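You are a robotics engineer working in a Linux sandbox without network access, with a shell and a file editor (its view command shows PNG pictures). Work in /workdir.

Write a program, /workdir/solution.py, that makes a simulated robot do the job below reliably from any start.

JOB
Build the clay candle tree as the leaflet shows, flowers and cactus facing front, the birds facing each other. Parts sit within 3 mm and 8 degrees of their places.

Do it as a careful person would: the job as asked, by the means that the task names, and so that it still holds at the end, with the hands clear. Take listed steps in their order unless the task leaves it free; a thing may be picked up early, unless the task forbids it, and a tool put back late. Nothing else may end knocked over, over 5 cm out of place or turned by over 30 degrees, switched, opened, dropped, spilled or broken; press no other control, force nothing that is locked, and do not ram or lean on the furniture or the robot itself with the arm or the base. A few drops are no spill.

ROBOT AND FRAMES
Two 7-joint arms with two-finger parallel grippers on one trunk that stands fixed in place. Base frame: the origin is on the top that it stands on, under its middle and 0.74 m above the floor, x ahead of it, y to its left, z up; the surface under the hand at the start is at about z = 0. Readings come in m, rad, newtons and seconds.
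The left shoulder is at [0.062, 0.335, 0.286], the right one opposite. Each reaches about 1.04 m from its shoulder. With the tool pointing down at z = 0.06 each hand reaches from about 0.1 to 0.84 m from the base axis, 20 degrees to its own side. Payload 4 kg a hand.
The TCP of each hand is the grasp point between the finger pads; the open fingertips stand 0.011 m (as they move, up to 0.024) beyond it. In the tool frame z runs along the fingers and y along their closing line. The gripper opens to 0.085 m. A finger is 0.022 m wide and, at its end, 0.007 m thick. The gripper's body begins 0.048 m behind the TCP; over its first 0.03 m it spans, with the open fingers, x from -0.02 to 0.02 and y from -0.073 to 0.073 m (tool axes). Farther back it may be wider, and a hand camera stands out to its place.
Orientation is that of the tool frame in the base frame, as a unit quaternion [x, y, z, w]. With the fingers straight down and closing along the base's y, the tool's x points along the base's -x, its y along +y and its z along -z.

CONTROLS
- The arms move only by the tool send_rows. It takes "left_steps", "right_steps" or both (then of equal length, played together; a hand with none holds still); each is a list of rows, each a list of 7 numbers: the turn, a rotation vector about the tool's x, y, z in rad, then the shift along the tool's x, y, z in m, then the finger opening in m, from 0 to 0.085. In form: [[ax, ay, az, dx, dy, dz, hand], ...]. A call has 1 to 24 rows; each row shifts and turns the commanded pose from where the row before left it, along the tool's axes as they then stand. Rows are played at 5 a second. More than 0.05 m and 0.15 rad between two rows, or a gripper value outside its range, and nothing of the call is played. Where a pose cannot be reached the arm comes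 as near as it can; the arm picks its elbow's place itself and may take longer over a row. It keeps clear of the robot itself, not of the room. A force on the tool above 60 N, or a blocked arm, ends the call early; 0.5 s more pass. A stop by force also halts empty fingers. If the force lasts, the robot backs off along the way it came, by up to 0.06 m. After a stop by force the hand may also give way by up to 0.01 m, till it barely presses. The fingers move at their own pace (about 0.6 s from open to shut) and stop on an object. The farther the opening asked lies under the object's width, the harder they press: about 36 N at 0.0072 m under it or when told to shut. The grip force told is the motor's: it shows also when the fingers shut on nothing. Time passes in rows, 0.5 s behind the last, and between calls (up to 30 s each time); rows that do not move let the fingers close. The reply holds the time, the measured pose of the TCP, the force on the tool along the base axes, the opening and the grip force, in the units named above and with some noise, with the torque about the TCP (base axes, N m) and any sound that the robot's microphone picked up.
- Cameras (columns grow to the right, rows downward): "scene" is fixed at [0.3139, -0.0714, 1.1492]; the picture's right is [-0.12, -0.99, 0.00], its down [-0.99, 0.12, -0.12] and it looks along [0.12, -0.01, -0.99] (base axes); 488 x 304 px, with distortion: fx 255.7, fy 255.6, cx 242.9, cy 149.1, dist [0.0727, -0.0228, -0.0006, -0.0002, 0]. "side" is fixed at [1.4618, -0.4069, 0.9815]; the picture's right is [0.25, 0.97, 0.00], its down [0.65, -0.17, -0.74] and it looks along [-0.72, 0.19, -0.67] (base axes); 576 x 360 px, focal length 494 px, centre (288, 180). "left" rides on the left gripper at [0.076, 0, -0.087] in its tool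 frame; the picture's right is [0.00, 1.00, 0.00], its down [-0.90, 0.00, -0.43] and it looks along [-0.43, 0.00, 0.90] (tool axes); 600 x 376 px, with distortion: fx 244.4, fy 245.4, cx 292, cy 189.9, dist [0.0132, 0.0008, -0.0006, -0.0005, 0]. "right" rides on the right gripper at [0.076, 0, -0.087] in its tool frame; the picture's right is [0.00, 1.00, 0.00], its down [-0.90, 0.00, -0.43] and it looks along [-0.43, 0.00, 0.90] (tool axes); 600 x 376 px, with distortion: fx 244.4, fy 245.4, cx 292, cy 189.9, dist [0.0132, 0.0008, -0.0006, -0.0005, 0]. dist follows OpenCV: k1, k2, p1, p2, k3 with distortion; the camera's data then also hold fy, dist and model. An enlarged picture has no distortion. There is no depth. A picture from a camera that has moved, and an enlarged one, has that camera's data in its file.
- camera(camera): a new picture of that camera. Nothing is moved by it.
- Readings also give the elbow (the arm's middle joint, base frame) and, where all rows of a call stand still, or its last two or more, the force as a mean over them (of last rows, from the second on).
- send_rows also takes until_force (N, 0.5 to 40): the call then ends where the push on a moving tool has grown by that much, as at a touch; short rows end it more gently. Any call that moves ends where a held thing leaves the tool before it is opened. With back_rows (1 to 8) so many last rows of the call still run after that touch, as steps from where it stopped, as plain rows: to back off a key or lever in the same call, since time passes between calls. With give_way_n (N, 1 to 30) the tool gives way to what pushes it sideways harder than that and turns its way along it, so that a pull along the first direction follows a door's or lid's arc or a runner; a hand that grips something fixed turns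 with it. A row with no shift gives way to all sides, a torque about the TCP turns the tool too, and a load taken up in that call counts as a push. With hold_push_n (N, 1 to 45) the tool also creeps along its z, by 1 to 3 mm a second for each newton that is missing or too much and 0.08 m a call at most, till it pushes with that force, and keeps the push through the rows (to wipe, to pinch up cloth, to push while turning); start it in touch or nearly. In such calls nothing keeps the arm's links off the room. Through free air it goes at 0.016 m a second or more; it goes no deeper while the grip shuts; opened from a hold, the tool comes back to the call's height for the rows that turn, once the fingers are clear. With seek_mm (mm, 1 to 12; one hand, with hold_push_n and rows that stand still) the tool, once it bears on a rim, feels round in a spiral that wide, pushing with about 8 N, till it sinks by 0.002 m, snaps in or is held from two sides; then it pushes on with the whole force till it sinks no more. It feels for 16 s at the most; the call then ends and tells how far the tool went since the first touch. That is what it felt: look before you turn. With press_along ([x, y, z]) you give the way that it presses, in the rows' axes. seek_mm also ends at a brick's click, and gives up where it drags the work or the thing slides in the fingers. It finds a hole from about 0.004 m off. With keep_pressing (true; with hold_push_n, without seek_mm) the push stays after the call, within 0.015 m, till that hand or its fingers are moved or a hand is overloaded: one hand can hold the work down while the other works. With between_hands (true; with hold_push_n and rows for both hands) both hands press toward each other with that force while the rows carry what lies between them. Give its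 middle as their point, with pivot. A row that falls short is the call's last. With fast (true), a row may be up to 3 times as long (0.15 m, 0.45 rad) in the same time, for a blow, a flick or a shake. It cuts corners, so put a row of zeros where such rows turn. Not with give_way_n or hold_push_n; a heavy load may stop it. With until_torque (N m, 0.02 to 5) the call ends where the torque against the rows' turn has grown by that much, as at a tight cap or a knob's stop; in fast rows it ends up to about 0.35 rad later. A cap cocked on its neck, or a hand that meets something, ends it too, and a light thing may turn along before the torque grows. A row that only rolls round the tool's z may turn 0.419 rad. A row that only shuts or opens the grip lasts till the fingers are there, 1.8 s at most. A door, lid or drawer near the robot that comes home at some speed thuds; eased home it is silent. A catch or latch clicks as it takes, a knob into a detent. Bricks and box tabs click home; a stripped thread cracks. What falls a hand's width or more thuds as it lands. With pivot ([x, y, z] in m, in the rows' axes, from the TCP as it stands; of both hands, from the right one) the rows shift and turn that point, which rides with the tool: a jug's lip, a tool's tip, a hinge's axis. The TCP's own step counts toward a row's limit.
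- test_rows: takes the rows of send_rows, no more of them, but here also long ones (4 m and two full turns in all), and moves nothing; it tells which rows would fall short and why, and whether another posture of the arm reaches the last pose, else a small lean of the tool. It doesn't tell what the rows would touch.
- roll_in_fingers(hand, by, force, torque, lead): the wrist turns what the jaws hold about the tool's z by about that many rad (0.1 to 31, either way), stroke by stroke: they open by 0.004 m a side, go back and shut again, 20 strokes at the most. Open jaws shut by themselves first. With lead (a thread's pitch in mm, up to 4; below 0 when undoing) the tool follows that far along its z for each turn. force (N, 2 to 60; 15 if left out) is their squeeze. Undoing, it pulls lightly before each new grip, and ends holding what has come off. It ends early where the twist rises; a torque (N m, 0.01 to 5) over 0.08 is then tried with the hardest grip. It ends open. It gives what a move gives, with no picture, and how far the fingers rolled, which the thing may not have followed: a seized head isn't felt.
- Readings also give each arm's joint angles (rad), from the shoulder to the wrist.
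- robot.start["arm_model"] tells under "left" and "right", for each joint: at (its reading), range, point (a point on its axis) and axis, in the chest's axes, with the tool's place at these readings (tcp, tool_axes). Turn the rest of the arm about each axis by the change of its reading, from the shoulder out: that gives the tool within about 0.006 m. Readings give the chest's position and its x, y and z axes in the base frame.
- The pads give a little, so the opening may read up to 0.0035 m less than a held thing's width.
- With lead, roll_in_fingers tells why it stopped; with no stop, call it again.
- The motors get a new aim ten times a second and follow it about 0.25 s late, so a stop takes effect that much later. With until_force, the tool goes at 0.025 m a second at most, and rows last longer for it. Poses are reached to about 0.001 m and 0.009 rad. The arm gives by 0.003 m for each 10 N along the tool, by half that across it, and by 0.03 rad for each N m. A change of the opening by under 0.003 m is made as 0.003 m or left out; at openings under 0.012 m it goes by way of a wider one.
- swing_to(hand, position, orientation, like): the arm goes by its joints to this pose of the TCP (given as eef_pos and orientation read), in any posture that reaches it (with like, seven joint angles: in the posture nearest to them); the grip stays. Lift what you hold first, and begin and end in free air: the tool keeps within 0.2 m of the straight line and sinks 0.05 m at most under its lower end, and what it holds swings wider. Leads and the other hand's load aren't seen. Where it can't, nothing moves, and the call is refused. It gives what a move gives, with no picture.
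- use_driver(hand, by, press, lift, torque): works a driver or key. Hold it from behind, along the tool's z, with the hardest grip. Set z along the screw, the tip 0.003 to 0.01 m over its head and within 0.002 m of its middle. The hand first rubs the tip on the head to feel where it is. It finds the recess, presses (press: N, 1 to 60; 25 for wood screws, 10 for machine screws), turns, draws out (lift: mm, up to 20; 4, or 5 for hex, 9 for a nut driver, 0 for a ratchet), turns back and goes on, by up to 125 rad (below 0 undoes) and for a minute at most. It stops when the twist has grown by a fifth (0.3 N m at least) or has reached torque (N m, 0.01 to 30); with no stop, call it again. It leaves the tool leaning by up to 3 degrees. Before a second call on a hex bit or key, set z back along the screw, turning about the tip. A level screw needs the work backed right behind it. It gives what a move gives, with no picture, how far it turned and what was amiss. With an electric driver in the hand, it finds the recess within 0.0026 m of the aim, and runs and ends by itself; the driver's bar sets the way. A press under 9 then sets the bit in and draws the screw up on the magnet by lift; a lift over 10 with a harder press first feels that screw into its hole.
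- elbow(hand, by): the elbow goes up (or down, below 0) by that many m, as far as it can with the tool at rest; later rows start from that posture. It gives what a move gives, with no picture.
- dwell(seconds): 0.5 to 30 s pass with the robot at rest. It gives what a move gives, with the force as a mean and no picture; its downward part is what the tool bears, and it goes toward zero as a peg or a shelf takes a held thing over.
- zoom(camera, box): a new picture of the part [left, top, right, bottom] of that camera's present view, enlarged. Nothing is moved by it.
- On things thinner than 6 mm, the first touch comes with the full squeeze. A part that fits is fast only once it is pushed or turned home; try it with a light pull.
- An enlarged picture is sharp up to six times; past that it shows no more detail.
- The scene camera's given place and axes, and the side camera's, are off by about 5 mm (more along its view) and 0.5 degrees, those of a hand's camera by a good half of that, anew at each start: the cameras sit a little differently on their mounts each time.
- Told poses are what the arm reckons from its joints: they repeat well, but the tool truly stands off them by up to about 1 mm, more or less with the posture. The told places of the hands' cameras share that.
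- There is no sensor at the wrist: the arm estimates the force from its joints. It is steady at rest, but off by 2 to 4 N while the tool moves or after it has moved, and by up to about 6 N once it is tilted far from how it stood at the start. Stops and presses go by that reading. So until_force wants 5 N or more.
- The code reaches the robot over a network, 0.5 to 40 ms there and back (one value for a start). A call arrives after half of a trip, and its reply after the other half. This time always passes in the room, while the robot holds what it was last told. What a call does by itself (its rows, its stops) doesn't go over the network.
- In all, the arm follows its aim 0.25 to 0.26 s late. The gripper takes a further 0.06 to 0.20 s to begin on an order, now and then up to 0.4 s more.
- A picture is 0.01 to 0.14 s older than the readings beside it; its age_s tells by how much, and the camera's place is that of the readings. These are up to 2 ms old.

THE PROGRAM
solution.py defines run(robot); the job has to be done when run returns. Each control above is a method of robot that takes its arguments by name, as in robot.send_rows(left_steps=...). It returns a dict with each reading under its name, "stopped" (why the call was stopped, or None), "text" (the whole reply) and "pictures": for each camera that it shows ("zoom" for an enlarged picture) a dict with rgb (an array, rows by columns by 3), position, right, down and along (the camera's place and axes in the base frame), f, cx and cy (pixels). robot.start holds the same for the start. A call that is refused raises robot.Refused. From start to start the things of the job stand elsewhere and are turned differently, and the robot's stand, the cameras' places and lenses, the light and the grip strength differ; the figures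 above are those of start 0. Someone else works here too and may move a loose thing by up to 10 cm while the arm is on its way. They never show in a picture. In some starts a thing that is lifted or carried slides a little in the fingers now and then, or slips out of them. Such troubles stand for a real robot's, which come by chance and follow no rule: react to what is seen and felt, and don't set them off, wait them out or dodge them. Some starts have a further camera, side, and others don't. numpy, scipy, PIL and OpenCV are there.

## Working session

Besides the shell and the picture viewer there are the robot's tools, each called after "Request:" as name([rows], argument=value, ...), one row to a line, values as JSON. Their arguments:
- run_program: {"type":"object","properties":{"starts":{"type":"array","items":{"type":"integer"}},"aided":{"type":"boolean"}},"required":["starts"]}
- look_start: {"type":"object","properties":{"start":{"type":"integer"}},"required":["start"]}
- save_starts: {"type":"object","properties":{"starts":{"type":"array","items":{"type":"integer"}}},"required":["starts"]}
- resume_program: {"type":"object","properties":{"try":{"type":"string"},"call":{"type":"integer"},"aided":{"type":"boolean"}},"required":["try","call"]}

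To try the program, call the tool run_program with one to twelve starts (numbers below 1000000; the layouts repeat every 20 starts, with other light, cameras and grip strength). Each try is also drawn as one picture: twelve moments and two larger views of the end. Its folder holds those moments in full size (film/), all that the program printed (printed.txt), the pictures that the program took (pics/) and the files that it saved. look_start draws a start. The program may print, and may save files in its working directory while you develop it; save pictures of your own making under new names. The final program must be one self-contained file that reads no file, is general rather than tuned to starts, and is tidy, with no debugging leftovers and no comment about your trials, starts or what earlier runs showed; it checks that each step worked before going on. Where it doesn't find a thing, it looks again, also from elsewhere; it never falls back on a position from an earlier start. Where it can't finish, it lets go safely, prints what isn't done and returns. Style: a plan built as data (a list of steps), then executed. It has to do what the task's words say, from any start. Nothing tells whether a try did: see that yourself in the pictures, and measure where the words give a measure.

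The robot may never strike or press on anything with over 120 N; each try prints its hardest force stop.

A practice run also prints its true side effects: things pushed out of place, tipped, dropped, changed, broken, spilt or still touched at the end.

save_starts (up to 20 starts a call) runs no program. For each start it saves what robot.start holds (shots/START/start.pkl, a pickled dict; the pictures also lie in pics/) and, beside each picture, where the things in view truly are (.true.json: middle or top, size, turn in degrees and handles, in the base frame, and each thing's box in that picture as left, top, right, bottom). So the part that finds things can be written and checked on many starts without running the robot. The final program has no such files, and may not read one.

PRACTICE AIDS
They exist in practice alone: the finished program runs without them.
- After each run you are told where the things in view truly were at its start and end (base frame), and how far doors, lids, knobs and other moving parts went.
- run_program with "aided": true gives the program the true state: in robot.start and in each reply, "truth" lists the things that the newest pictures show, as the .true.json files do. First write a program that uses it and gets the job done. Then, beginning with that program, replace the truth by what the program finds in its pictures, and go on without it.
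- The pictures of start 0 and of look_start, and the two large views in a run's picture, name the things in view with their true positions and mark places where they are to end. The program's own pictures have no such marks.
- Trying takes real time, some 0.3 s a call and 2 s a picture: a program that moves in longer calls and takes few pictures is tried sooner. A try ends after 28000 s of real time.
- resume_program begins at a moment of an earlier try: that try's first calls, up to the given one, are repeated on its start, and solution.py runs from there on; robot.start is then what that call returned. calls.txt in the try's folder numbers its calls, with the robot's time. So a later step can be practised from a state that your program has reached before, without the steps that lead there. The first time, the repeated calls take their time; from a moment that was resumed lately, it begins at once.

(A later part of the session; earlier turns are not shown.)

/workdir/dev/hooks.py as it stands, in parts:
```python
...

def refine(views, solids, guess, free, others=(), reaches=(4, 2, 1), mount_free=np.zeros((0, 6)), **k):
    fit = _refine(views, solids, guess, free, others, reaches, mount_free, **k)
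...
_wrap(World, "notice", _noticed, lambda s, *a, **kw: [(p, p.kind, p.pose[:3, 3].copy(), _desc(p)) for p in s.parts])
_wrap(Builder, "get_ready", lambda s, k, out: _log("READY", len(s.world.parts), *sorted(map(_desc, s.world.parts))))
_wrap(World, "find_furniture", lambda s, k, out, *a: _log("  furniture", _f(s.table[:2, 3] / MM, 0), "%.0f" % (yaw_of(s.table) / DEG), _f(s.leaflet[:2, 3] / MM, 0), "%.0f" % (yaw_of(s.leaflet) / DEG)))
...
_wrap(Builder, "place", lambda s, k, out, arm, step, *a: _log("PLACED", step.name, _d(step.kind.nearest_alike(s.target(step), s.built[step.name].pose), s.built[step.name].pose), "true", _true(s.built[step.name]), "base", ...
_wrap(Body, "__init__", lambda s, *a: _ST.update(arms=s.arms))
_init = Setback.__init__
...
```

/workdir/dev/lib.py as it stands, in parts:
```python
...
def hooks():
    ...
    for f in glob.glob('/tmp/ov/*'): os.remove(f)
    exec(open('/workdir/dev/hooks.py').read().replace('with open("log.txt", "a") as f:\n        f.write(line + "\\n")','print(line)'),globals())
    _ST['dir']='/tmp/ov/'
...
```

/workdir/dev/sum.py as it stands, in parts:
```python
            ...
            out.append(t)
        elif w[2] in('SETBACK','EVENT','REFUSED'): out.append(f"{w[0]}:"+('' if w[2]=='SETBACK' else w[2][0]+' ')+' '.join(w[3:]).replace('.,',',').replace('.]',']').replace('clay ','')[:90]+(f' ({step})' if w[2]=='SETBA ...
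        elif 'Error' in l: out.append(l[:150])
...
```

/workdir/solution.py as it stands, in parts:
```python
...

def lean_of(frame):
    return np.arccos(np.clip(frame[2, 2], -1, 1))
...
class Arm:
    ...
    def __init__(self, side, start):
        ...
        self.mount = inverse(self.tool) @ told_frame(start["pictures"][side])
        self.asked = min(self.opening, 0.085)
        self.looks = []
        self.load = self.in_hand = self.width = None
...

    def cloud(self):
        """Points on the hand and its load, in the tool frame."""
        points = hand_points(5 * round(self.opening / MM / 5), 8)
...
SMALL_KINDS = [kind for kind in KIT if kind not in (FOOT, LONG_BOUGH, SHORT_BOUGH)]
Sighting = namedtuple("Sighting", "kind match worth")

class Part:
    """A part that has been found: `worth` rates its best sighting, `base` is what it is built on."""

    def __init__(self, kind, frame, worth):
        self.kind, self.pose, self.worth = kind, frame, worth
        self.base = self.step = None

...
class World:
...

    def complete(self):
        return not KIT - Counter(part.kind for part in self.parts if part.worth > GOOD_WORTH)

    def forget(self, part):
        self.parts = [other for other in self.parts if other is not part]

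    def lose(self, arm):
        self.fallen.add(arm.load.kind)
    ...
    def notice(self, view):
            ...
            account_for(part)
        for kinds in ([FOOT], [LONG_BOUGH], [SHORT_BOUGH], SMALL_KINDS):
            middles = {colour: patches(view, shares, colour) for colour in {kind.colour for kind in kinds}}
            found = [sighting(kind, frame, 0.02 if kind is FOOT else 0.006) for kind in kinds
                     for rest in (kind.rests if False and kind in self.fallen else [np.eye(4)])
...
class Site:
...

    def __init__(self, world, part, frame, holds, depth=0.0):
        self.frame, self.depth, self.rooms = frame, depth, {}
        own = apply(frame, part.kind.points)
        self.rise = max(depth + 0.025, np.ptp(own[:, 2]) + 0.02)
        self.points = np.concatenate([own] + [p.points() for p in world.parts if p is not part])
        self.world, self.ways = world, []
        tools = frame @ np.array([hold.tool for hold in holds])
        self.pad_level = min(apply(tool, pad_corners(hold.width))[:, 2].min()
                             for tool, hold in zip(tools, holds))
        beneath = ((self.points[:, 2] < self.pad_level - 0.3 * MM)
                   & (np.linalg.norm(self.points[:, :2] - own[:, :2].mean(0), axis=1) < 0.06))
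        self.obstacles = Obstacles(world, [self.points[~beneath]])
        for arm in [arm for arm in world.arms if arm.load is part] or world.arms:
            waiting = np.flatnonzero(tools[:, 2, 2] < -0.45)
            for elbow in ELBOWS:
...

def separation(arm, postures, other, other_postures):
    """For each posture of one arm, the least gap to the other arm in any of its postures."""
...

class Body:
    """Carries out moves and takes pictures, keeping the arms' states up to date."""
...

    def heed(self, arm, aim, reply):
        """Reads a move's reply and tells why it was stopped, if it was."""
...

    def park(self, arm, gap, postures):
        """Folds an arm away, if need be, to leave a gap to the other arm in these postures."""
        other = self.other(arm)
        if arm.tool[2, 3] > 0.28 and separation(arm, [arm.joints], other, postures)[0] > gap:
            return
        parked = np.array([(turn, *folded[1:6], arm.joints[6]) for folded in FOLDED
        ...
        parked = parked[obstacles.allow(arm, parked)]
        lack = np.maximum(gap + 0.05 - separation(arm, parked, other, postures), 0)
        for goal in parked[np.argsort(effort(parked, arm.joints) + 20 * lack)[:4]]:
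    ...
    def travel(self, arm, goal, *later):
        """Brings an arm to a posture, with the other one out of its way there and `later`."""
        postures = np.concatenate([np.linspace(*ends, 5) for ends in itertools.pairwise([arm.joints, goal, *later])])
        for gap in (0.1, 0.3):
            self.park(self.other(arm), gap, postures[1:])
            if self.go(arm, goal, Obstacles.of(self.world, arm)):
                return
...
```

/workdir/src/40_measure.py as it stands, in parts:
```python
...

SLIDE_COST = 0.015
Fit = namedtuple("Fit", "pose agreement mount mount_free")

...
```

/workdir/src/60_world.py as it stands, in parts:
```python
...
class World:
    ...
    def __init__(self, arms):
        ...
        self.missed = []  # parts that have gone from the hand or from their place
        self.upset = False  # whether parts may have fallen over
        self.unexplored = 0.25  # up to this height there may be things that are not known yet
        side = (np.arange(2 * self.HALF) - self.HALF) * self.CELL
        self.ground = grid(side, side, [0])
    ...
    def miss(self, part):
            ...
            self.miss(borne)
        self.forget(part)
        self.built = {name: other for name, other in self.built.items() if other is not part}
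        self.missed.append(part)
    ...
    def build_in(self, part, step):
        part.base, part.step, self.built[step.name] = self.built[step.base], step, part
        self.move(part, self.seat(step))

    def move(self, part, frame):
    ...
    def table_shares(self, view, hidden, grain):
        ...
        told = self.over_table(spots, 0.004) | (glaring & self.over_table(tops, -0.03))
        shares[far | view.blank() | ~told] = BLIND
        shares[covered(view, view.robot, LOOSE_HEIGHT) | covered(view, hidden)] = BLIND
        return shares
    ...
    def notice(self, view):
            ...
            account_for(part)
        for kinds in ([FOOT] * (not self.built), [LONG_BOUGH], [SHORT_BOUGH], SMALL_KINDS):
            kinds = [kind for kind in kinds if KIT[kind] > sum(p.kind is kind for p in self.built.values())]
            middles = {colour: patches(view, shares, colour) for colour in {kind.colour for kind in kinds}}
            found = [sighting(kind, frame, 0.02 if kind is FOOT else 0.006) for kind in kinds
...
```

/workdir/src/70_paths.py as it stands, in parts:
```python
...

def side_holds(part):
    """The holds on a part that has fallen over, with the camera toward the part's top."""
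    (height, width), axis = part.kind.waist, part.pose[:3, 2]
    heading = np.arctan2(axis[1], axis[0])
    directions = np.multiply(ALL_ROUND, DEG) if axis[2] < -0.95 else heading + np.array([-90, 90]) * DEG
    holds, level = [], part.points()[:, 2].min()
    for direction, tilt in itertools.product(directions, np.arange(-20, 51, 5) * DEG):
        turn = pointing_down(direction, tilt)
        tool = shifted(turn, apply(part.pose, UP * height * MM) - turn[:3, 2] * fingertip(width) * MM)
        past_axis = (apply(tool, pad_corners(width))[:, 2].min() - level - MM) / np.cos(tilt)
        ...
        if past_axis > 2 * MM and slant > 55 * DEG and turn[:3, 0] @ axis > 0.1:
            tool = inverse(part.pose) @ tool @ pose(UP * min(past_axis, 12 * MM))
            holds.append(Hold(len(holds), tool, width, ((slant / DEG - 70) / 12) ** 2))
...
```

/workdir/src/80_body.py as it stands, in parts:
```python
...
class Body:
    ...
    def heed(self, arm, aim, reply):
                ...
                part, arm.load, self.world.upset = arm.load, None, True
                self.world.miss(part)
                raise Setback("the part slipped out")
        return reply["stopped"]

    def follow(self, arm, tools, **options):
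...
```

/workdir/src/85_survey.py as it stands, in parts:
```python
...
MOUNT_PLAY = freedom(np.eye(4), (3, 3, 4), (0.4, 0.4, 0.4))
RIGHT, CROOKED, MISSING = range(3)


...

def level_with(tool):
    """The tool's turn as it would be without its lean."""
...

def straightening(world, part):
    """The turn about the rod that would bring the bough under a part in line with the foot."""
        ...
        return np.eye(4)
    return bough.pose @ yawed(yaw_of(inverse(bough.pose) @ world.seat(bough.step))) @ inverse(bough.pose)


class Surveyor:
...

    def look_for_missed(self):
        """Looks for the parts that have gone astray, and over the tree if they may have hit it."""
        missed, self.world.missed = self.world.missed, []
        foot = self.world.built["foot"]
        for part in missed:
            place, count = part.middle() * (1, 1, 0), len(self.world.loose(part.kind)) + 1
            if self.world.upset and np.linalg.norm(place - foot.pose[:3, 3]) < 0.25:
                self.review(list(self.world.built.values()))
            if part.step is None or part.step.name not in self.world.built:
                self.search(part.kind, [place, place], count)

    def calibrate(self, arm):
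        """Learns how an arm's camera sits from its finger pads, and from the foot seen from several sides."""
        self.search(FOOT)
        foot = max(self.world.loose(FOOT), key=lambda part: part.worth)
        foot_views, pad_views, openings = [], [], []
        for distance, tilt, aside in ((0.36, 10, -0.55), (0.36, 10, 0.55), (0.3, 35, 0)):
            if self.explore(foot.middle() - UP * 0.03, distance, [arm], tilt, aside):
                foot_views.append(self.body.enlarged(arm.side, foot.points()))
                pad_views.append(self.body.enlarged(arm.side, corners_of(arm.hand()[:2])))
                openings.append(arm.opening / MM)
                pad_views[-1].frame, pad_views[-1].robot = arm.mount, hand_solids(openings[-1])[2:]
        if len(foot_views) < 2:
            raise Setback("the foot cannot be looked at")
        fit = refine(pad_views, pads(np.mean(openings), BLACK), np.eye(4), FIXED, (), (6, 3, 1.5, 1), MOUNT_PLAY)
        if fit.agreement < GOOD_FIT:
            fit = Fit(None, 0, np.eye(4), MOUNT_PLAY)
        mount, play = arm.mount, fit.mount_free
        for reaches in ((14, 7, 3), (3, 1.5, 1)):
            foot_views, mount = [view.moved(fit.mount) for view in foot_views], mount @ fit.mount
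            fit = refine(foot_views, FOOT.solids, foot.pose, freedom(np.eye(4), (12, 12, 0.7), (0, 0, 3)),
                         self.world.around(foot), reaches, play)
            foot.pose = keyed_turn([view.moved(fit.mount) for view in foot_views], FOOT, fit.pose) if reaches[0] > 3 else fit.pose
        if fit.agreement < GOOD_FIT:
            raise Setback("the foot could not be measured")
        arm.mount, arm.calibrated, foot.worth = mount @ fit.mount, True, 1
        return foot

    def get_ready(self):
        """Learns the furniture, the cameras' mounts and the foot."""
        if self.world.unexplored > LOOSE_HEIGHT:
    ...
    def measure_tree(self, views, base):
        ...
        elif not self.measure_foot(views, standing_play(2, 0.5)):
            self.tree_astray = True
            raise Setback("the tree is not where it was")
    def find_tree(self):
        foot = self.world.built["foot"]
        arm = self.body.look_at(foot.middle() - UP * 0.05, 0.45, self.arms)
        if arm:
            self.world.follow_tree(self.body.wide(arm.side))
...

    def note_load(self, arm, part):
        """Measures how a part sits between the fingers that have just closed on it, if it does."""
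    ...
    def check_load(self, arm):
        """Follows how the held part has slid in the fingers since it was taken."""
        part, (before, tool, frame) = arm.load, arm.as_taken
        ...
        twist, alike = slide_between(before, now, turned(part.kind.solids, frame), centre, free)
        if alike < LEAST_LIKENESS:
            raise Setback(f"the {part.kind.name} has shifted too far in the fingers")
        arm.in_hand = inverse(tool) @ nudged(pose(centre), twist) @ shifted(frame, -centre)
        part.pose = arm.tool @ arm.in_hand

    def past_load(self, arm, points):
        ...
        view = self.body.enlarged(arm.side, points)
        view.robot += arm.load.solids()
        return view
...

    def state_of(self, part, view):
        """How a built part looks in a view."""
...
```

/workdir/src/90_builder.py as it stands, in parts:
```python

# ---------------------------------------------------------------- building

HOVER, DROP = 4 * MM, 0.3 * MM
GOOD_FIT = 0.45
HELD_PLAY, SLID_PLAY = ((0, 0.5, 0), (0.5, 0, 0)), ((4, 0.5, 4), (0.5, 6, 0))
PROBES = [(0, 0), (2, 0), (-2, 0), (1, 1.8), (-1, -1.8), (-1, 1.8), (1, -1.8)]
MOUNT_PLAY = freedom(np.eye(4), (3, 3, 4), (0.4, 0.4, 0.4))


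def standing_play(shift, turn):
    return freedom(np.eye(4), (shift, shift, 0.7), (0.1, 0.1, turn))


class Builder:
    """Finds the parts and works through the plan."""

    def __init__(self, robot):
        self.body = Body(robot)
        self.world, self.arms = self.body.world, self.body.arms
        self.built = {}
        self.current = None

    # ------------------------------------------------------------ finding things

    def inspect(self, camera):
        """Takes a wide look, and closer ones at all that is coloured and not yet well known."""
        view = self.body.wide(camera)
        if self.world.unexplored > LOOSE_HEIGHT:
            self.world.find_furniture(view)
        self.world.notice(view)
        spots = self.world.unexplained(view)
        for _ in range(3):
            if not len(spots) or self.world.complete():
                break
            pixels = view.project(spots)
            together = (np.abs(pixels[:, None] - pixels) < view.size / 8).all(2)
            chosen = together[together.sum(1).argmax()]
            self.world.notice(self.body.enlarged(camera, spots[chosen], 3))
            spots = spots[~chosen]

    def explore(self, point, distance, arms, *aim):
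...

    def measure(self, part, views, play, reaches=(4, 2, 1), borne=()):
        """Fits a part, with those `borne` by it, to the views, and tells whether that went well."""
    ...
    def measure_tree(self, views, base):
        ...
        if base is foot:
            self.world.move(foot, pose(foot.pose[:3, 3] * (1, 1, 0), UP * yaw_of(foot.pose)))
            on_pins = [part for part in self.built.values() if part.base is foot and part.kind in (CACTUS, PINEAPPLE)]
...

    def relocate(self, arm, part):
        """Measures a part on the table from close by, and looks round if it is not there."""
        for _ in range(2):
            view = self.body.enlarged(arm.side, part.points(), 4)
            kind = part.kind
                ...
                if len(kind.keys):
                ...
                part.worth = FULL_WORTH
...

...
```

```bash
cd /workdir/dev; cat > /tmp/p.py <<'EOF'
from ed import *
sub('40','''SLIDE_COST = 0.015
''','''FIXED = np.zeros((0, 6))
SLIDE_COST = 0.015
''')
sub('40','mount_free=np.zeros((0, 6))','mount_free=FIXED')
sub('50','''        self.asked = min(self.opening, 0.085)
''','''        self.asked, self.calibrated = min(self.opening, 0.085), False
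''')
sub('50','''    def cloud(self):
''','''    def carried(self):
        return [] if self.load is None else self.load.solids()

    def cloud(self):
''')
# world
sub('60','''Sighting = namedtuple''','''RIGHT, CROOKED, DOUBTFUL = range(3)
Sighting = namedtuple''')
sub('60','''    """A part that has been found: `worth` rates its best sighting, `base` is what it is built on."""
''','''    """A part that has been found. `worth` rates its best sighting.

    Once it is built in by `step`, `base` is what bears it and `state` how it was seen to sit.
    """
''')
sub('60','self.base = self.step = None','self.base = self.step = self.state = None')
sub('60','''        self.upset = False  # whether parts may have fallen over
''','''        self.upset = False  # whether parts may have fallen over
        self.tree_astray = False
''')
sub('60','''    def complete(self):''','''    def unbuilt(self, kind):
        return KIT[kind] - sum(part.kind is kind for part in self.built.values())

    def complete(self):''')
sub('60','''    def forget(self, part):
        self.parts = [other for other in self.parts if other is not part]

''','')
sub('60','''        self.forget(part)
''','''        self.parts = [other for other in self.parts if other is not part]
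''')
sub('60','''        self.move(part, self.seat(step))
''','''        self.move(part, part.kind.nearest_alike(self.seat(step), part.pose))
        part.state = DOUBTFUL

    def doubt_all(self):
        for part in self.built.values():
            part.state = DOUBTFUL if part.step else None
''')
sub('60','''        shares[far | view.blank() | ~told] = BLIND
''','''        hidden = hidden + [solid for arm in self.arms for solid in arm.carried()]
        shares[far | view.blank() | ~told] = BLIND
''')
sub('60','''        for kinds in ([FOOT] * (not self.built), [LONG_BOUGH], [SHORT_BOUGH], SMALL_KINDS):
            kinds = [kind for kind in kinds if KIT[kind] > sum(p.kind is kind for p in self.built.values())]
''','''        for kinds in ([FOOT], [LONG_BOUGH], [SHORT_BOUGH], SMALL_KINDS):
            kinds = [kind for kind in kinds if self.unbuilt(kind)]
''')
# paths
sub('70','def __init__(self, world, part, frame, holds, depth=0.0):','def __init__(self, world, part, frame, holds, arms, depth=0.0):')
sub('70','''        self.frame, self.depth, self.rooms = frame, depth, {}
''','''        self.frame, self.depth, self.rooms, self.ways = frame, depth, {}, []
        if not holds:
            return
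''')
sub('70','''        self.points = np.concatenate([own] + [p.points() for p in world.parts if p is not part])
        self.world, self.ways = world, []
''','''        points = np.concatenate([own] + [p.points() for p in world.parts if p is not part])
''')
sub('70','''        beneath = ((self.points[:, 2] < self.pad_level - 0.3 * MM)
                   & (np.linalg.norm(self.points[:, :2] - own[:, :2].mean(0), axis=1) < 0.06))
        self.obstacles = Obstacles(world, [self.points[~beneath]])
        for arm in [arm for arm in world.arms if arm.load is part] or world.arms:
''','''        beneath = ((points[:, 2] < self.pad_level - 0.3 * MM)
                   & (np.linalg.norm(points[:, :2] - own[:, :2].mean(0), axis=1) < 0.06))
        self.obstacles = Obstacles(world, [points[~beneath]])
        for arm in arms:
''')
# body
between('80','def separation','class Body','''def arm_balls(arm, postures):
    tools, pivots, _ = arm.chain(np.array(postures))
    return np.concatenate([link_balls(pivots), [apply(tool, HAND_BALLS) for tool in tools]], 1)


def separation(arm, postures, places):
    """For each posture of an arm, about the gap that it leaves to balls of its size at these places."""
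    return np.linalg.norm(arm_balls(arm, postures)[:, :, None] - places, axis=3).min((1, 2)) - 0.13


''')
sub('80','''    def park(self, arm, gap, postures):
        """Folds an arm away, if need be, to leave a gap to the other arm in these postures."""
        other = self.other(arm)
        if arm.tool[2, 3] > 0.28 and separation(arm, [arm.joints], other, postures)[0] > gap:
''','''    def park(self, arm, gap, places):
        """Folds an arm away, if need be, to leave a gap to these places."""
        if arm.tool[2, 3] > 0.28 and separation(arm, [arm.joints], places)[0] > gap:
''')
sub('80','separation(arm, parked, other, postures)','separation(arm, parked, places)')
sub('80','''        postures = np.concatenate([np.linspace(*ends, 5) for ends in itertools.pairwise([arm.joints, goal, *later])])
        for gap in (0.1, 0.3):
            self.park(self.other(arm), gap, postures[1:])
''','''        legs = [np.linspace(*ends, 5)[1:] for ends in itertools.pairwise([arm.joints, goal, *later])]
        for gap in (0.1, 0.3):
            self.park(self.other(arm), gap, arm_balls(arm, np.concatenate(legs)).reshape(-1, 3))
''')
# survey
sub('85','''RIGHT, CROOKED, MISSING = range(3)
''','')
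between('85','    def look_for_missed','    def measure(self','''    def look_for_missed(self):
        """Looks over the parts that are in doubt on the tree, and for those that have gone astray."""
        self.review()
        while self.world.missed:
            part = self.world.missed.pop()
            place = part.middle() * (1, 1, 0)
            self.search(part.kind, [place, place], self.world.unbuilt(part.kind))

    def calibrate(self, arm):
        """Learns how an arm's camera sits from its finger pads and from several views of the foot."""
        self.search(FOOT)
        foot = max(self.world.loose(FOOT), key=lambda part: part.worth)
        foot_views, pad_views, openings = [], [], []
        for distance, tilt, aside in ((0.36, 10, -0.55), (0.36, 10, 0.55), (0.3, 35, 0)):
            if self.explore(foot.middle() - UP * 0.03, distance, [arm], tilt, aside):
                foot_views.append(self.body.enlarged(arm.side, foot.points()))
                pad_views.append(self.body.enlarged(arm.side, corners_of(arm.hand()[:2])))
                openings.append(arm.opening / MM)
                pad_views[-1].frame, pad_views[-1].robot = arm.mount, hand_solids(openings[-1])[2:]
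        if len(foot_views) < 2:
            raise Setback("the foot cannot be looked at")
        first = refine(pad_views, pads(np.mean(openings), BLACK), np.eye(4), FIXED, (), (6, 3, 1.5, 1), MOUNT_PLAY)
        if first.agreement < GOOD_FIT:
            first = Fit(None, 0, np.eye(4), MOUNT_PLAY)
        views, frame = [view.moved(first.mount) for view in foot_views], foot.pose
        for reaches in ((14, 7, 3), (7, 3, 1.5, 1)):
            fit = refine(views, FOOT.solids, flattened(frame), standing_play(12, 3),
                         self.world.around(foot), reaches, first.mount_free)
            frame = keyed_turn([view.moved(fit.mount) for view in views], FOOT, fit.pose)
        if fit.agreement < GOOD_FIT:
            foot.worth = 0
            raise Setback("the foot could not be measured")
        foot.pose, foot.worth = fit.pose, 1
        arm.mount, arm.calibrated = arm.mount @ first.mount @ fit.mount, True

    def get_ready(self):
        """Learns the furniture, the cameras' mounts and the foot."""
        if self.world.unexplored > LOOSE_HEIGHT:
            for camera in ("scene", "left", "right"):
                self.world.find_furniture(self.body.wide(camera, self.body.robot.start["pictures"][camera]))
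            self.explore(apply(self.world.table, (0, 0.1, 0)), 0.5, self.arms)
            self.world.find_furniture(self.body.wide("scene"))
            self.world.unexplored = LOOSE_HEIGHT
        for arm in sorted(self.arms, key=lambda arm: gap_between(arm.tool, self.world.table)[0]):
            if not arm.calibrated:
                self.calibrate(arm)
        foot = max(self.world.loose(FOOT), key=lambda part: part.worth)
        foot.base = self.world.built["foot"] = foot

''')
sub('85','''def level_with''','''def flattened(frame):
    return pose(frame[:3, 3] * (1, 1, 0), UP * yaw_of(frame))


def level_with''')
sub('85','self.world.move(foot, pose(foot.pose[:3, 3] * (1, 1, 0), UP * yaw_of(foot.pose)))','self.world.move(foot, flattened(foot.pose))')
sub('85','self.tree_astray','self.world.tree_astray',9)
sub('85','''    return bough.pose @ yawed(yaw_of(inverse(bough.pose) @ world.seat(bough.step))) @ inverse(bough.pose)
''','''    return bough.pose @ yawed(-off_turn(world, bough)) @ inverse(bough.pose)
''')
sub('85','''def straightening''','''def off_turn(world, part):
    """By how much a built part is turned on its seat."""
    return yaw_of(inverse(part.kind.nearest_alike(world.seat(part.step), part.pose)) @ part.pose)


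def straightening''')
sub('85','''        arm = self.body.look_at(foot.middle() - UP * 0.05, 0.45, self.arms)
''','''        arm = self.body.look_at(foot.middle() - UP * 0.05, 0.45, [arm for arm in self.arms if not arm.load])
''')
between('85','    def relocate','    def note_load','''    def relocate(self, arm, part):
        """Measures a part from close by, before it is taken."""
        kind = part.kind
        self.world.notice(self.body.wide(arm.side))
        if part in self.world.parts and part.kind is kind:
            view = self.body.enlarged(arm.side, part.points(), 4)
            spin = freedom(part.pose, (0, 0, 0), (0, 0, 10 * (kind.symmetry in (1, 2))))
            play = standing_play(4, 0) if part.upright() else standing_play(4, 12, 3)
            if self.measure(part, [view], np.r_[play, spin], (6, 3, 1.5)):
                if len(kind.keys) and part.upright():
                    part.pose = keyed_turn([view], kind, part.pose)
                    self.measure(part, [view], standing_play(1, 3), (1, 0.7))
                part.worth = FULL_WORTH
                return
        self.world.miss(part)
        self.world.missed[-1] = Part(kind, part.pose, 0)
        raise Setback(f"the {kind.name} is not where it was")

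''')
sub('85','''        """Follows how the held part has slid in the fingers since it was taken."""''','''        """Follows how the held part has slid in the fingers, and tells whether it could."""''')
sub('85','''        if alike < LEAST_LIKENESS:
            raise Setback(f"the {part.kind.name} has shifted too far in the fingers")
        arm.in_hand = inverse(tool) @ nudged(pose(centre), twist) @ shifted(frame, -centre)
        part.pose = arm.tool @ arm.in_hand
''','''        if alike > LEAST_LIKENESS:
            arm.in_hand = inverse(tool) @ nudged(pose(centre), twist) @ shifted(frame, -centre)
            part.pose = arm.tool @ arm.in_hand
        return alike > LEAST_LIKENESS
''')
sub('85','view.robot += arm.load.solids()','view.robot += arm.carried()')
between('85','    def state_of',None,'''    def judge(self, part, view):
        """Lifts the doubt on a built part as far as a view shows it on its seat."""
        if self.measure_seated(part, [view], (0.6, 1.5, 5), (4, 2, 1.2)):
            sway = gap_between(part.pose, straightening(self.world, part) @ part.pose)[0]
            askew = part.kind not in BOUGHS and abs(off_turn(self.world, part)) > MOST_TURN
            part.state = min(part.state, CROOKED if askew or sway > MOST_SWAY else RIGHT)

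    def review(self):
        """Looks at the built parts in doubt from several sides, till each is seen to sit right.

        Those that are never seen on their seats count as missed.
        """
        built = list(self.world.built.values())
        parts = [part for part in built if part.state == DOUBTFUL]
        for tilt in (35, 25, 15, 5):
            parts = [part for part in parts if part.state != RIGHT]
            if not parts:
                return
            middle = np.concatenate([part.points() for part in parts]).mean(0)
            arm = self.body.look_at(middle, 0.3, self.arms, tilt)
            if arm:
                view = self.body.enlarged(arm.side, np.concatenate([part.points() for part in built]))
                self.measure_tree([view], self.world.built["foot"])
                for bough in [part for part in built if part.kind in BOUGHS and part not in parts]:
                    self.measure_seated(bough, [view], (0.3, 0.3, 1.5))
                for part in parts:
                    close = len(parts) < 5 and part.kind not in BOUGHS
                    self.judge(part, self.body.enlarged(arm.side, part.points(), 4) if close else view)
        for part in parts:
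            if part.state == DOUBTFUL and part in self.world.parts:
                self.world.upset = True
                self.world.miss(part)
''')
open('/workdir/src/90_builder.py','w').write('''

# ---------------------------------------------------------------- building

HOVER, DROP = 4 * MM, 0.3 * MM
TRIES, ADJUSTMENTS = 7, 2

# Where a part is tried in turn if it does not go on: ahead and across (mm), and turned (degrees).
PIN_PROBES = [(0, 0, 0), (1.8, 0, 0), (-1.8, 0, 0), (1, 1.6, 0), (-1, -1.6, 0), (-1, 1.6, 0), (1, -1.6, 0)]
ROD_PROBES = [(0, 0, 0), (0, 0, 5), (0, 0, -5), (1.5, 0, 10), (-1.5, 0, -10)]


class Builder:
    """Works through the plan."""

    def __init__(self, robot):
        self.body = Body(robot)
        self.eyes = Surveyor(self.body)
        self.world, self.arms = self.body.world, self.body.arms

    # ------------------------------------------------------------ taking

    def site_of(self, part, frame):
        holds = holds_of(part.kind) if lean_of(frame) < 0.3 else side_holds(part.kind, frame)
        return Site(self.world, part, frame, holds, self.arms)

    def approach(self, part, *goal):
        """Brings an open hand over a part, in a hold that also suits the site of its `goal`."""
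        arm = None
        for _ in range(5):
            site = self.site_of(part, part.pose)
            ways = best_ways(site, *goal)
            if not ways:
                raise Setback(f"there is no way to take the {part.kind.name}")
            if ways[0].arm is arm and effort(arm.joints, ways[0].posture) < 0.4:
                self.body.grip(arm, (ways[0].hold.width + OPENING_PLAY) * MM)
                self.body.settle(arm, raised(ways[0].tool, site.rise))
                return ways[0]
            arm = ways[0].arm
            self.body.travel(arm, *[way.posture for way in ways])
            self.body.grip(arm, (ways[0].hold.width + OPENING_PLAY) * MM)
            self.eyes.relocate(arm, part)
        raise Setback(f"the {part.kind.name} does not keep still")

    def pinch(self, part, *goal):
        """Closes a hand on a part and returns its arm."""
        way = self.approach(part, *goal)
        arm = way.arm
        arm.width, arm.clear_height = way.hold.width, arm.aim[2, 3]
        if not self.body.straight(arm, way.tool, until_force=8):
            self.body.grip(arm, 0)
            if abs(arm.opening - arm.width * MM) < 4 * MM and self.eyes.note_load(arm, part):
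                return arm
        arm.shunned.append(way.posture)
        self.let_go(arm, arm.width)
        raise Setback(f"the fingers did not get hold of the {part.kind.name}")

    def pick(self, part, *goal):
        arm = self.pinch(part, *goal)
        arm.load = part
        self.body.rise(arm)
        return arm

    def let_go(self, arm, width):
        arm.load = None
        self.body.grip(arm, (width + OPENING_PLAY) * MM)
        self.body.rise(arm)

    # ------------------------------------------------------------ setting down

    def bring(self, arm, frame, turns, width, depth=0.0):
        """Takes the load to high over a pose, in one of these turns, however it slides on the way.

        The result tells whether it is still known how the load sits in the fingers.
        """
        for _ in range(3):
            planned = arm.in_hand
            ways = best_ways(Site(self.world, arm.load, frame, holds_now(arm, turns, width), [arm], depth))
            if not ways:
                raise Setback(f"there is no way to set the {arm.load.kind.name} down")
            self.body.travel(arm, ways[0].posture)
            known = self.eyes.check_load(arm)
            if np.less(gap_between(planned, arm.in_hand), (2.5 * MM, 4 * DEG)).all():
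                break
        arm.clear_height = arm.aim[2, 3]
        return known

    def put_down(self, arm, *goal):
        """Sets the load on a free part of the table, so that it can be taken from there to `goal`."""
        part = arm.load
        width = min(np.ptp(apply(arm.in_hand, part.kind.points)[:, 1]) / MM, 72)
        for frame in stands_for(self.world, arm)[:40]:
            if (best_ways(Site(self.world, part, frame, holds_now(arm, [0], width), [arm]))
                    and best_ways(self.site_of(part, frame), *goal * int(lean_of(frame) < 0.3))):
                break
        else:
            raise Setback(f"there is no place for the {part.kind.name}")
        self.bring(arm, frame, [0], width)
        self.world.notice(self.body.wide(arm.side))
        others = Obstacles(self.world, [other.points() for other in self.world.parts if other is not part])
        if others.room(apply(frame, part.kind.points), 0.01).min() < 0.01:
            raise Setback("the place is taken")
        tool = frame @ inverse(arm.in_hand)
        self.body.settle(arm, raised(tool, arm.clear_height - tool[2, 3]))
        self.body.straight(arm, tool, 4 * MM, until_force=7)
        self.world.upset |= not part.upright()
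        part.worth = 0
        self.let_go(arm, width)
        self.eyes.relocate(arm, part)

    def over_seat(self, arm, height, probe=(0, 0, 0)):
        """The pose of the tool that holds the load so high over its seat."""
        part, (*aside, turn) = arm.load, probe
        frame = part.kind.nearest_alike(self.world.seat(part.step), part.pose) @ pose(UP * height, UP * turn * DEG)
        return shifted(frame @ inverse(arm.in_hand), level_with(arm.tool)[:3, :2] @ aside * MM)

    def lower(self, arm, probe):
        """Lowers the load onto its seat, and tells whether it got there.

        Far out on the long bough it may press only lightly, or the tree would tip.
        """
        part, depth = arm.load, arm.load.step.depth * MM
        seat = self.world.seat(part.step)
        far_out = np.linalg.norm((seat - self.world.built["foot"].pose)[:2, 3]) > 0.12
        height = depth
        for _ in range(5):
            entering = depth - height < 0.02 < depth - 0.01
            goal = self.over_seat(arm, depth - 0.024 if entering else DROP, probe)
            stride = 1.5 * MM if depth - height < 0.02 else 4 * MM
            stopped = self.body.straight(arm, goal, stride, until_force=5 if far_out else 8)
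            before, height = height, apply(inverse(seat), part.pose[:3, 3])[2]
            if height < 2 * MM:
                return not (far_out and self.eyes.bough_yields(arm))
            if stopped and (height > depth - 6 * MM or before - height < 2.5 * MM):
                break
        return False

    def seat_load(self, arm):
        """Measures the tree and the load against each other, and sets the load on its seat."""
        part, step = arm.load, arm.load.step
        base, depth = self.world.built[step.base], step.depth * MM
        overview = self.eyes.past_load(arm, np.r_[base.points(), self.world.built["foot"].points()])
        self.eyes.measure_tree([overview], base)
        self.world.notice(overview)
        for probe in ROD_PROBES if depth > 0.02 else PIN_PROBES:
            self.body.settle(arm, self.over_seat(arm, depth + HOVER))
            if not self.eyes.check_load(arm):
                break
            near = base.points()[np.linalg.norm(base.points() - part.pose[:3, 3], axis=1) < 0.04]
            self.eyes.measure_tree([overview, self.eyes.past_load(arm, np.r_[part.points(), near])], base)
            self.body.settle(arm, self.over_seat(arm, depth + HOVER / 2, probe))
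            if self.lower(arm, probe):
                return
            self.body.straight(arm, self.over_seat(arm, depth + HOVER, probe))
        raise Setback(f"the {part.kind.name} does not go on")

    def leave_straight(self, arm, part):
        """Leads a seated part, and with it the bough under it, to where it belongs, and lets go."""
        change = straightening(self.world, part)
        if gap_between(part.pose, change @ part.pose)[0] < 0.7 * MM:
            change = np.eye(4)
        frame = change @ part.pose @ yawed(-off_turn(self.world, part))
        if not np.less(gap_between(part.pose, frame), (0.7 * MM, 1.5 * DEG)).all():
            self.body.straight(arm, frame @ inverse(part.pose) @ arm.aim, 2 * MM, until_force=8)
            self.world.move(part.base, change @ part.base.pose)
            self.world.move(part, frame)
        self.let_go(arm, arm.width)
        part.state = DOUBTFUL
        self.eyes.judge(part, self.body.enlarged(arm.side, part.points(), 4))
        part.state = RIGHT if part.state == RIGHT else DOUBTFUL

    def place(self, arm, step):
        part, symmetry = arm.load, step.kind.symmetry
        turns = range(0, 360, 360 // symmetry if symmetry else 15)
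        part.step = step
        if not self.bring(arm, self.world.seat(step), turns, arm.width, step.depth * MM):
            raise Setback(f"the {part.kind.name} has shifted too far in the fingers")
        try:
            self.seat_load(arm)
        except Setback:
            if arm.load is None:  # it has slipped out right over its seat, and may well be on it
                self.world.parts.append(self.world.missed.pop())
                self.world.build_in(part, step)
            raise
        arm.load = None
        self.world.build_in(part, step)
        self.leave_straight(arm, part)

    # ------------------------------------------------------------ the work

    def add(self, step):
        """Builds a step's part in; or first stands one up anew, if none can go straight there."""
        self.eyes.search(step.kind)
        seat = self.world.seat(step)
        parts = sorted(self.world.loose(step.kind), key=lambda part: gap_between(part.pose, seat)[0])
        options = []
        for part in parts:
            site = self.site_of(part, part.pose)
            goal = Site(self.world, part, seat, holds_of(step.kind), self.arms, step.depth * MM)
            if part.upright() and best_ways(site, goal):
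                return self.place(self.pick(part, goal), step)
            options.append((part, site, goal))
        for part, site, goal in options:
            if best_ways(site) and best_ways(goal):
                return self.put_down(self.pick(part), goal)
        self.eyes.explore(parts[0].middle(), 0.28, self.arms)
        raise Setback(f"there is no way to bring the {step.kind.name} to its place")

    def adjust(self, step):
        part = self.world.built[step.name]
        self.leave_straight(self.pinch(part), part)

    def clear_up(self):
        """Deals with all that an earlier setback has left behind."""
        for arm in self.arms:
            self.body.rise(arm)
        if self.world.tree_astray:
            self.eyes.find_tree()
        for arm in self.arms:
            if arm.load:
                self.put_down(arm)
        self.eyes.look_for_missed()

    def attempt(self, action, *arguments):
        """Carries out an action and tells whether it went without a setback."""
        try:
            action(*arguments)
        except (Setback, self.body.robot.Refused) as setback:
            print(f"setback: {setback}")
            return False
        return True

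    def work(self):
        """Takes the first step that is not done, again and again, and at last looks over the whole tree."""
        tries, adjusted, reviewed = Counter(), Counter(), False
        if not any(self.attempt(self.eyes.get_ready) for _ in range(TRIES)):
            return
        while any(self.attempt(self.clear_up) for _ in range(TRIES)):
            built = self.world.built
            step = next((step for step in PLAN if step.name not in built
                         or built[step.name].state == CROOKED and adjusted[step.name] < ADJUSTMENTS), None)
            if step is None and reviewed or step and tries[step.name] == TRIES:
                return
            if step is None:
                self.world.doubt_all()
                reviewed = True
            elif step.name in built:
                adjusted[step.name] += 1
                self.attempt(self.adjust, step)
            else:
                tries[step.name] += 1
                if self.attempt(self.add, step):
                    self.body.forgive()

    def withdraw(self):
        for arm in self.arms:
            self.body.rise(arm)
            if arm.load:
                self.put_down(arm)
            if self.world.built:
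                self.body.park(arm, 0.05, np.array([part.middle() for part in self.world.built.values()]))


def run(robot):
    builder = Builder(robot)
    builder.work()
    builder.attempt(builder.withdraw)
    built = builder.world.built
    undone = [step.name for step in PLAN if step.name not in built or built[step.name].state != RIGHT]
    print("not done: " + ", ".join(undone) if undone else "the candle tree is built")
''')
sub('70','''def side_holds(part):
    """The holds on a part that has fallen over, with the camera toward the part's top."""
    (height, width), axis = part.kind.waist, part.pose[:3, 2]
''','''def side_holds(kind, frame):
    """The holds on a part that has fallen over, with the camera toward the part's top."""
    (height, width), axis = kind.waist, frame[:3, 2]
''')
sub('70','holds, level = [], part.points()[:, 2].min()','holds, level = [], apply(frame, kind.points)[:, 2].min()')
sub('70','tool = shifted(turn, apply(part.pose, UP * height * MM)','tool = shifted(turn, apply(frame, UP * height * MM)')
sub('70','tool = inverse(part.pose) @ tool @ pose','tool = inverse(frame) @ tool @ pose')
sub('80','''    def heed(''','''    def forgive(self):
        for arm in self.arms:
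            arm.shunned = []

    def heed(''')
sub('80','''                self.world.miss(part)
''','''                self.world.miss(part)
                if gap_between(flattened(part.pose), self.world.built["foot"].pose)[0] < 0.25:
                    self.world.doubt_all()
''')
sub('85','''def flattened(frame):
    return pose(frame[:3, 3] * (1, 1, 0), UP * yaw_of(frame))


''','')
sub('00','''def lean_of''','''def flattened(frame):
    return pose(frame[:3, 3] * (1, 1, 0), UP * yaw_of(frame))


def lean_of''')
sub('85','''        self.world.miss(part)
        self.world.missed[-1] = Part(kind, part.pose, 0)
''','''        self.world.miss(part)
        part.kind = kind
''')
h='/workdir/dev/hooks.py'
between(h,'_wrap(Builder, "get_ready"','_wrap(Body, "__init__"','''_wrap(Surveyor, "get_ready", lambda s, k, out: _log("READY", len(s.world.parts), *sorted(map(_desc, s.world.parts))))
_wrap(World, "find_furniture", lambda s, k, out, *a: _log("  furniture", _f(s.table[:2, 3] / MM, 0), "%.0f" % (yaw_of(s.table) / DEG), _f(s.leaflet[:2, 3] / MM, 0), "%.0f" % (yaw_of(s.leaflet) / DEG)))
_wrap(Builder, "add", before=lambda s, step: _log("STEP", step.name, "cpu %.0f" % (_time.process_time() - _T0)))
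_wrap(Builder, "adjust", before=lambda s, step: _log("NOTE adjust", step.name))
_wrap(Builder, "put_down", before=lambda s, arm, *g: _log("NOTE put_down", arm.load.kind.name, len(g)))
_wrap(Surveyor, "review", before=lambda s: (lambda d: d and _log("NOTE review", *(d if len(d) < 3 else [len(d)])))([p.step.name for p in s.world.built.values() if p.state == DOUBTFUL]))
_wrap(Surveyor, "judge", lambda s, k, out, part, view: _log("  judge", part.step.name, part.state, _d(part.kind.nearest_alike(s.world.seat(part.step), part.pose), part.pose), "sway %.1f" % (gap_between(part.pose, straightening(s.world, part) @ part.pose)[0] / MM), "true", _true(part)))
_wrap(Surveyor, "bough_yields", lambda s, k, out, arm: out and _log("NOTE bough yields"))
_wrap(World, "miss", before=lambda s, part: _log("NOTE miss", _desc(part)))
_wrap(Surveyor, "calibrate", lambda s, k, out, arm: _log("CALIBRATED", arm.side, _d(k, arm.mount), _f(arm.mount[:3, 3] / MM)), lambda s, arm: arm.mount)
_wrap(Surveyor, "check_load", lambda s, k, out, arm, *a: _log("  in hand", _f(arm.in_hand[:3, 3] / MM), "change", _d(k, arm.in_hand), "true", _true(arm.load), "foot", _true(s.world.built["foot"]), "alike %.2f" % _ST["alike"]), lambda s, arm, *a: arm.in_hand)
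_wrap(Builder, "place", lambda s, k, out, arm, step, *a: _log("PLACED", step.name, "true", _true(s.world.built[step.name]), "base", _true(s.world.built[step.base])))
_wrap(Builder, "lower", lambda s, k, out, arm, probe: _log("  lowered", out, probe, "height %.1f" % (apply(inverse(s.world.seat(arm.load.step)), arm.load.pose[:3, 3])[2] / MM)))
_slide_between = slide_between


def slide_between(*a):
    out = _slide_between(*a)
    _ST["alike"] = out[1]
    return out


''')
sub('/workdir/dev/sum.py',"in('SETBACK','EVENT','REFUSED')","in('SETBACK','EVENT','REFUSED','NOTE')")
EOF
PYTHONPATH=. python3 /tmp/p.py; cd ..; ./build.sh; python3 -m pyflakes solution.py 2>&1 | head
```

```text
2335 solution.py
python3.13: No module named pyflakes
```

```bash
cd /workdir/dev; cat > /tmp/p.py <<'EOF'
from ed import *
sub('85','''        self.world.miss(part)
        part.kind = kind
''','''        if part.kind is kind:
            self.world.miss(part)
''')
sub('90','''            if (best_ways(Site(self.world, part, frame, holds_now(arm, [0], width), [arm]))
                    and best_ways(self.site_of(part, frame), *goal * int(lean_of(frame) < 0.3))):
                break
''','''            ways = best_ways(Site(self.world, part, frame, holds_now(arm, [0], width), [arm]))
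            if ways and not arm.mistrust(ways[0].posture):
                if best_ways(self.site_of(part, frame), *(goal if lean_of(frame) < 0.3 else ())):
                    break
''')
sub('90','''        self.leave_straight(self.pinch(part), part)
''','''        self.leave_straight(self.pinch(part), part)
        self.world.doubt_all()
''')
EOF
PYTHONPATH=. python3 /tmp/p.py; cd ..; ./build.sh; cat > dev/lint.py <<'EOF'
"""undefined / unused module-level names and long lines"""
import ast,builtins,sys,re,glob
src=''.join(open(f).read() for f in sorted(glob.glob('/workdir/src/*.py')))
t=ast.parse(src)
stored=set();loaded={}
for n in ast.walk(t):
    if isinstance(n,ast.Name):
        (stored.add(n.id) if isinstance(n.ctx,ast.Store) else loaded.setdefault(n.id,n.lineno))
    elif isinstance(n,(ast.FunctionDef,ast.ClassDef)): stored.add(n.name)
    elif isinstance(n,ast.arg): stored.add(n.arg)
    elif isinstance(n,ast.alias): stored.add((n.asname or n.name).split('.')[0])
    elif isinstance(n,ast.ExceptHandler) and n.name: stored.add(n.name)
attrs={n.attr for n in ast.walk(t) if isinstance(n,ast.Attribute) and isinstance(n.ctx,ast.Load)}
print('undefined',[n for n in loaded if n not in stored and not hasattr(builtins,n)])
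print('unused',sorted(n for n in stored if n not in loaded and n not in attrs and not n.startswith('_')))
print('unread attrs',sorted({n.attr for n in ast.walk(t) if isinstance(n,ast.Attribute) and isinstance(n.ctx,ast.Store)}-attrs))
own={n.attr for n in ast.walk(t) if isinstance(n,ast.Attribute) and isinstance(n.ctx,ast.Store)}|stored
print('unknown attrs',sorted({n.attr for n in ast.walk(t) if isinstance(n,ast.Attribute) and re.fullmatch(r'(self\.)?(self|world|body|eyes|arm|part)',ast.unparse(n.value))}-own))
print('long',sum(len(l)>112 for l in src.split('\n')),'lines',src.count('\n'))
EOF
python3 dev/lint.py
```

```text
2337 solution.py
undefined []
unused ['on_table', 'run', 'tool_at']
unread attrs ['force']
unknown attrs ['astype']
long 3 lines 2160
```

Request:
run_program(starts=[0,3,5], aided=true)

```text
start 0: the program ran to its end; ended at 813 s after 482 calls; force stops 0; side effects: none; picture: runs/013_start0/film.png
truly, at the start (base frame, m): clay tree foot middle [0.457, -0.233, 0.103], turned -11.0 degrees; long bough middle [0.514, -0.045, 0.028], turned 138.0 degrees; tall bead middle [0.282, -0.127, 0.021], turned -33.0 degrees; short bough middle [0.725, -0.265, 0.025], turned -6.0 degrees; short bead middle [0.201, 0.195, 0.011], turned 56.0 degrees; clay cactus middle [0.273, 0.12, 0.029], turned -148.0 degrees; clay pineapple middle [0.337, 0.039, 0.027], turned 133.0 degrees; clay pineapple middle [0.164, 0.296, 0.027], turned 115.0 degrees; yellow clay flower middle [0.637, -0.336, 0.025], turned 141.0 degrees; yellow clay flower middle [0.245, -0.061, 0.025], turned -73.0 degrees; pink clay flower middle [0.553, -0.349, 0.025], turned 130.0 degrees; pink clay flower middle [0.385, -0.019, 0.025], turned 121.0 degrees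; clay bird middle [0.688, -0.374, 0.023], turned 147.0 degrees; clay bird middle [0.181, 0.049, 0.023], turned 90.0 degrees; candle cup middle [0.596, -0.436, 0.018], turned -108.0 degrees; candle cup middle [0.336, -0.068, 0.018], turned 116.0 degrees
truly, at the end (base frame, m): clay tree foot middle [0.457, -0.233, 0.103], turned -11.0 degrees; long bough middle [0.457, -0.233, 0.104], turned 169.0 degrees; tall bead middle [0.457, -0.233, 0.123], turned -8.0 degrees; short bough middle [0.457, -0.233, 0.169], turned -11.0 degrees; short bead middle [0.457, -0.233, 0.181], turned -11.0 degrees; clay cactus middle [0.445, -0.293, 0.052], turned 170.0 degrees; clay pineapple middle [0.406, -0.267, 0.05], turned 137.0 degrees; clay pineapple middle [0.492, -0.283, 0.05], turned 128.0 degrees; yellow clay flower middle [0.512, -0.244, 0.122], turned 172.0 degrees; yellow clay flower middle [0.401, -0.222, 0.122], turned -11.0 degrees; pink clay flower middle [0.556, -0.253, 0.128], turned 169.0 degrees; pink clay flower middle [0.357, -0.214, 0.128], turned 169.0 degrees; clay bird middle [0.384, -0.219, 0.203], turned -11.0 degrees; clay bird middle [0.531, -0.247, 0.203], turned 169.0 degrees; candle cup middle [0.606, -0.262, 0.138], turned -89.0 degrees; candle cup middle [0.457, -0.233, 0.21], turned 77.0 degrees

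start 3: the program ran to its end; ended at 637 s after 458 calls; force stops 0; side effects: none; picture: runs/013_start3/film.png
truly, at the start (base frame, m): clay tree foot middle [0.299, -0.182, 0.103], turned 133.0 degrees; long bough middle [0.46, -0.034, 0.028], turned 143.0 degrees; tall bead middle [0.425, -0.249, 0.021], turned -118.0 degrees; short bough middle [0.691, -0.216, 0.025], turned 146.0 degrees; short bead middle [0.225, 0.241, 0.011], turned 114.0 degrees; clay cactus middle [0.226, 0.156, 0.029], turned 121.0 degrees; clay pineapple middle [0.407, -0.114, 0.027], turned -56.0 degrees; yellow clay flower middle [0.627, -0.256, 0.025], turned -110.0 degrees; yellow clay flower middle [0.093, -0.026, 0.025], turned 138.0 degrees; pink clay flower middle [0.432, -0.383, 0.025], turned 164.0 degrees; pink clay flower middle [0.13, 0.028, 0.025], turned 135.0 degrees; clay bird middle [0.651, -0.349, 0.023], turned 143.0 degrees; clay bird middle [0.159, 0.092, 0.023], turned 136.0 degrees; candle cup middle [0.723, -0.438, 0.018], turned -25.0 degrees; candle cup middle [0.163, -0.056, 0.018], turned 50.0 degrees; candle cup middle [0.532, -0.389, 0.018], turned -125.0 degrees
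truly, at the end (base frame, m): clay tree foot middle [0.299, -0.182, 0.103], turned 133.0 degrees; long bough middle [0.299, -0.181, 0.104], turned 133.0 degrees; tall bead middle [0.299, -0.182, 0.123], turned -47.0 degrees; short bough middle [0.299, -0.182, 0.169], turned 133.0 degrees; short bead middle [0.299, -0.182, 0.181], turned 43.0 degrees; clay cactus middle [0.344, -0.14, 0.052], turned -47.0 degrees; clay pineapple middle [0.301, -0.121, 0.05], turned 151.0 degrees; clay pineapple middle [0.359, -0.184, 0.05], turned -74.0 degrees; yellow clay flower middle [0.337, -0.222, 0.122], turned -46.0 degrees; yellow clay flower middle [0.261, -0.141, 0.122], turned -46.0 degrees; pink clay flower middle [0.368, -0.256, 0.128], turned 135.0 degrees; pink clay flower middle [0.23, -0.107, 0.128], turned 133.0 degrees; clay bird middle [0.35, -0.237, 0.203], turned 133.0 degrees; clay bird middle [0.248, -0.127, 0.203], turned -47.0 degrees; candle cup middle [0.196, -0.07, 0.138], turned 48.0 degrees; candle cup middle [0.299, -0.182, 0.21], turned 33.0 degrees

start 5: the program ran to its end; ended at 535 s after 257 calls; force stops 0; side effects: none; picture: runs/013_start5/film.png
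truly, at the start (base frame, m): clay tree foot middle [0.185, -0.13, 0.103], turned 173.0 degrees; long bough middle [0.407, 0.073, 0.028], turned -31.0 degrees; tall bead middle [0.409, -0.279, 0.021], turned -69.0 degrees; short bough middle [0.674, -0.231, 0.025], turned -44.0 degrees; short bead middle [0.097, -0.002, 0.011], turned 124.0 degrees; clay cactus middle [0.226, 0.212, 0.029], turned 135.0 degrees; clay pineapple middle [-0.016, 0.25, 0.027], turned 113.0 degrees; clay pineapple middle [0.223, 0.301, 0.027], turned -110.0 degrees; yellow clay flower middle [0.499, -0.187, 0.025], turned 135.0 degrees; yellow clay flower middle [0.11, 0.088, 0.025], turned 135.0 degrees; pink clay flower middle [0.442, -0.244, 0.025], turned 135.0 degrees; pink clay flower middle [0.166, 0.145, 0.025], turned 135.0 degrees; clay bird middle [0.55, -0.26, 0.023], turned 1.0 degrees; clay bird middle [0.114, 0.197, 0.023], turned 135.0 degrees; candle cup middle [0.678, -0.347, 0.018], turned -80.0 degrees; candle cup middle [0.267, 0.253, 0.018], turned -94.0 degrees
truly, at the end (base frame, m): clay tree foot middle [0.185, -0.13, 0.103], turned 173.0 degrees; long bough middle [0.185, -0.131, 0.104], turned -6.0 degrees; tall bead middle [0.409, -0.279, 0.021], turned -69.0 degrees; short bough middle [0.674, -0.231, 0.025], turned -44.0 degrees; short bead middle [0.097, -0.002, 0.011], turned 124.0 degrees; clay cactus middle [0.192, -0.07, 0.052], turned 172.0 degrees; clay pineapple middle [0.148, -0.082, 0.05], turned -14.0 degrees; clay pineapple middle [0.233, -0.092, 0.05], turned -162.0 degrees; yellow clay flower middle [0.241, -0.137, 0.122], turned 173.0 degrees; yellow clay flower middle [0.13, -0.124, 0.122], turned -6.0 degrees; pink clay flower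 middle [0.442, -0.244, 0.025], turned 135.0 degrees; pink clay flower middle [0.084, -0.119, 0.128], turned 173.0 degrees; clay bird middle [0.55, -0.26, 0.023], turned 1.0 degrees; clay bird middle [0.114, 0.197, 0.023], turned 135.0 degrees; candle cup middle [0.678, -0.347, 0.018], turned -80.0 degrees; candle cup middle [0.267, 0.253, 0.018], turned -94.0 degrees
```

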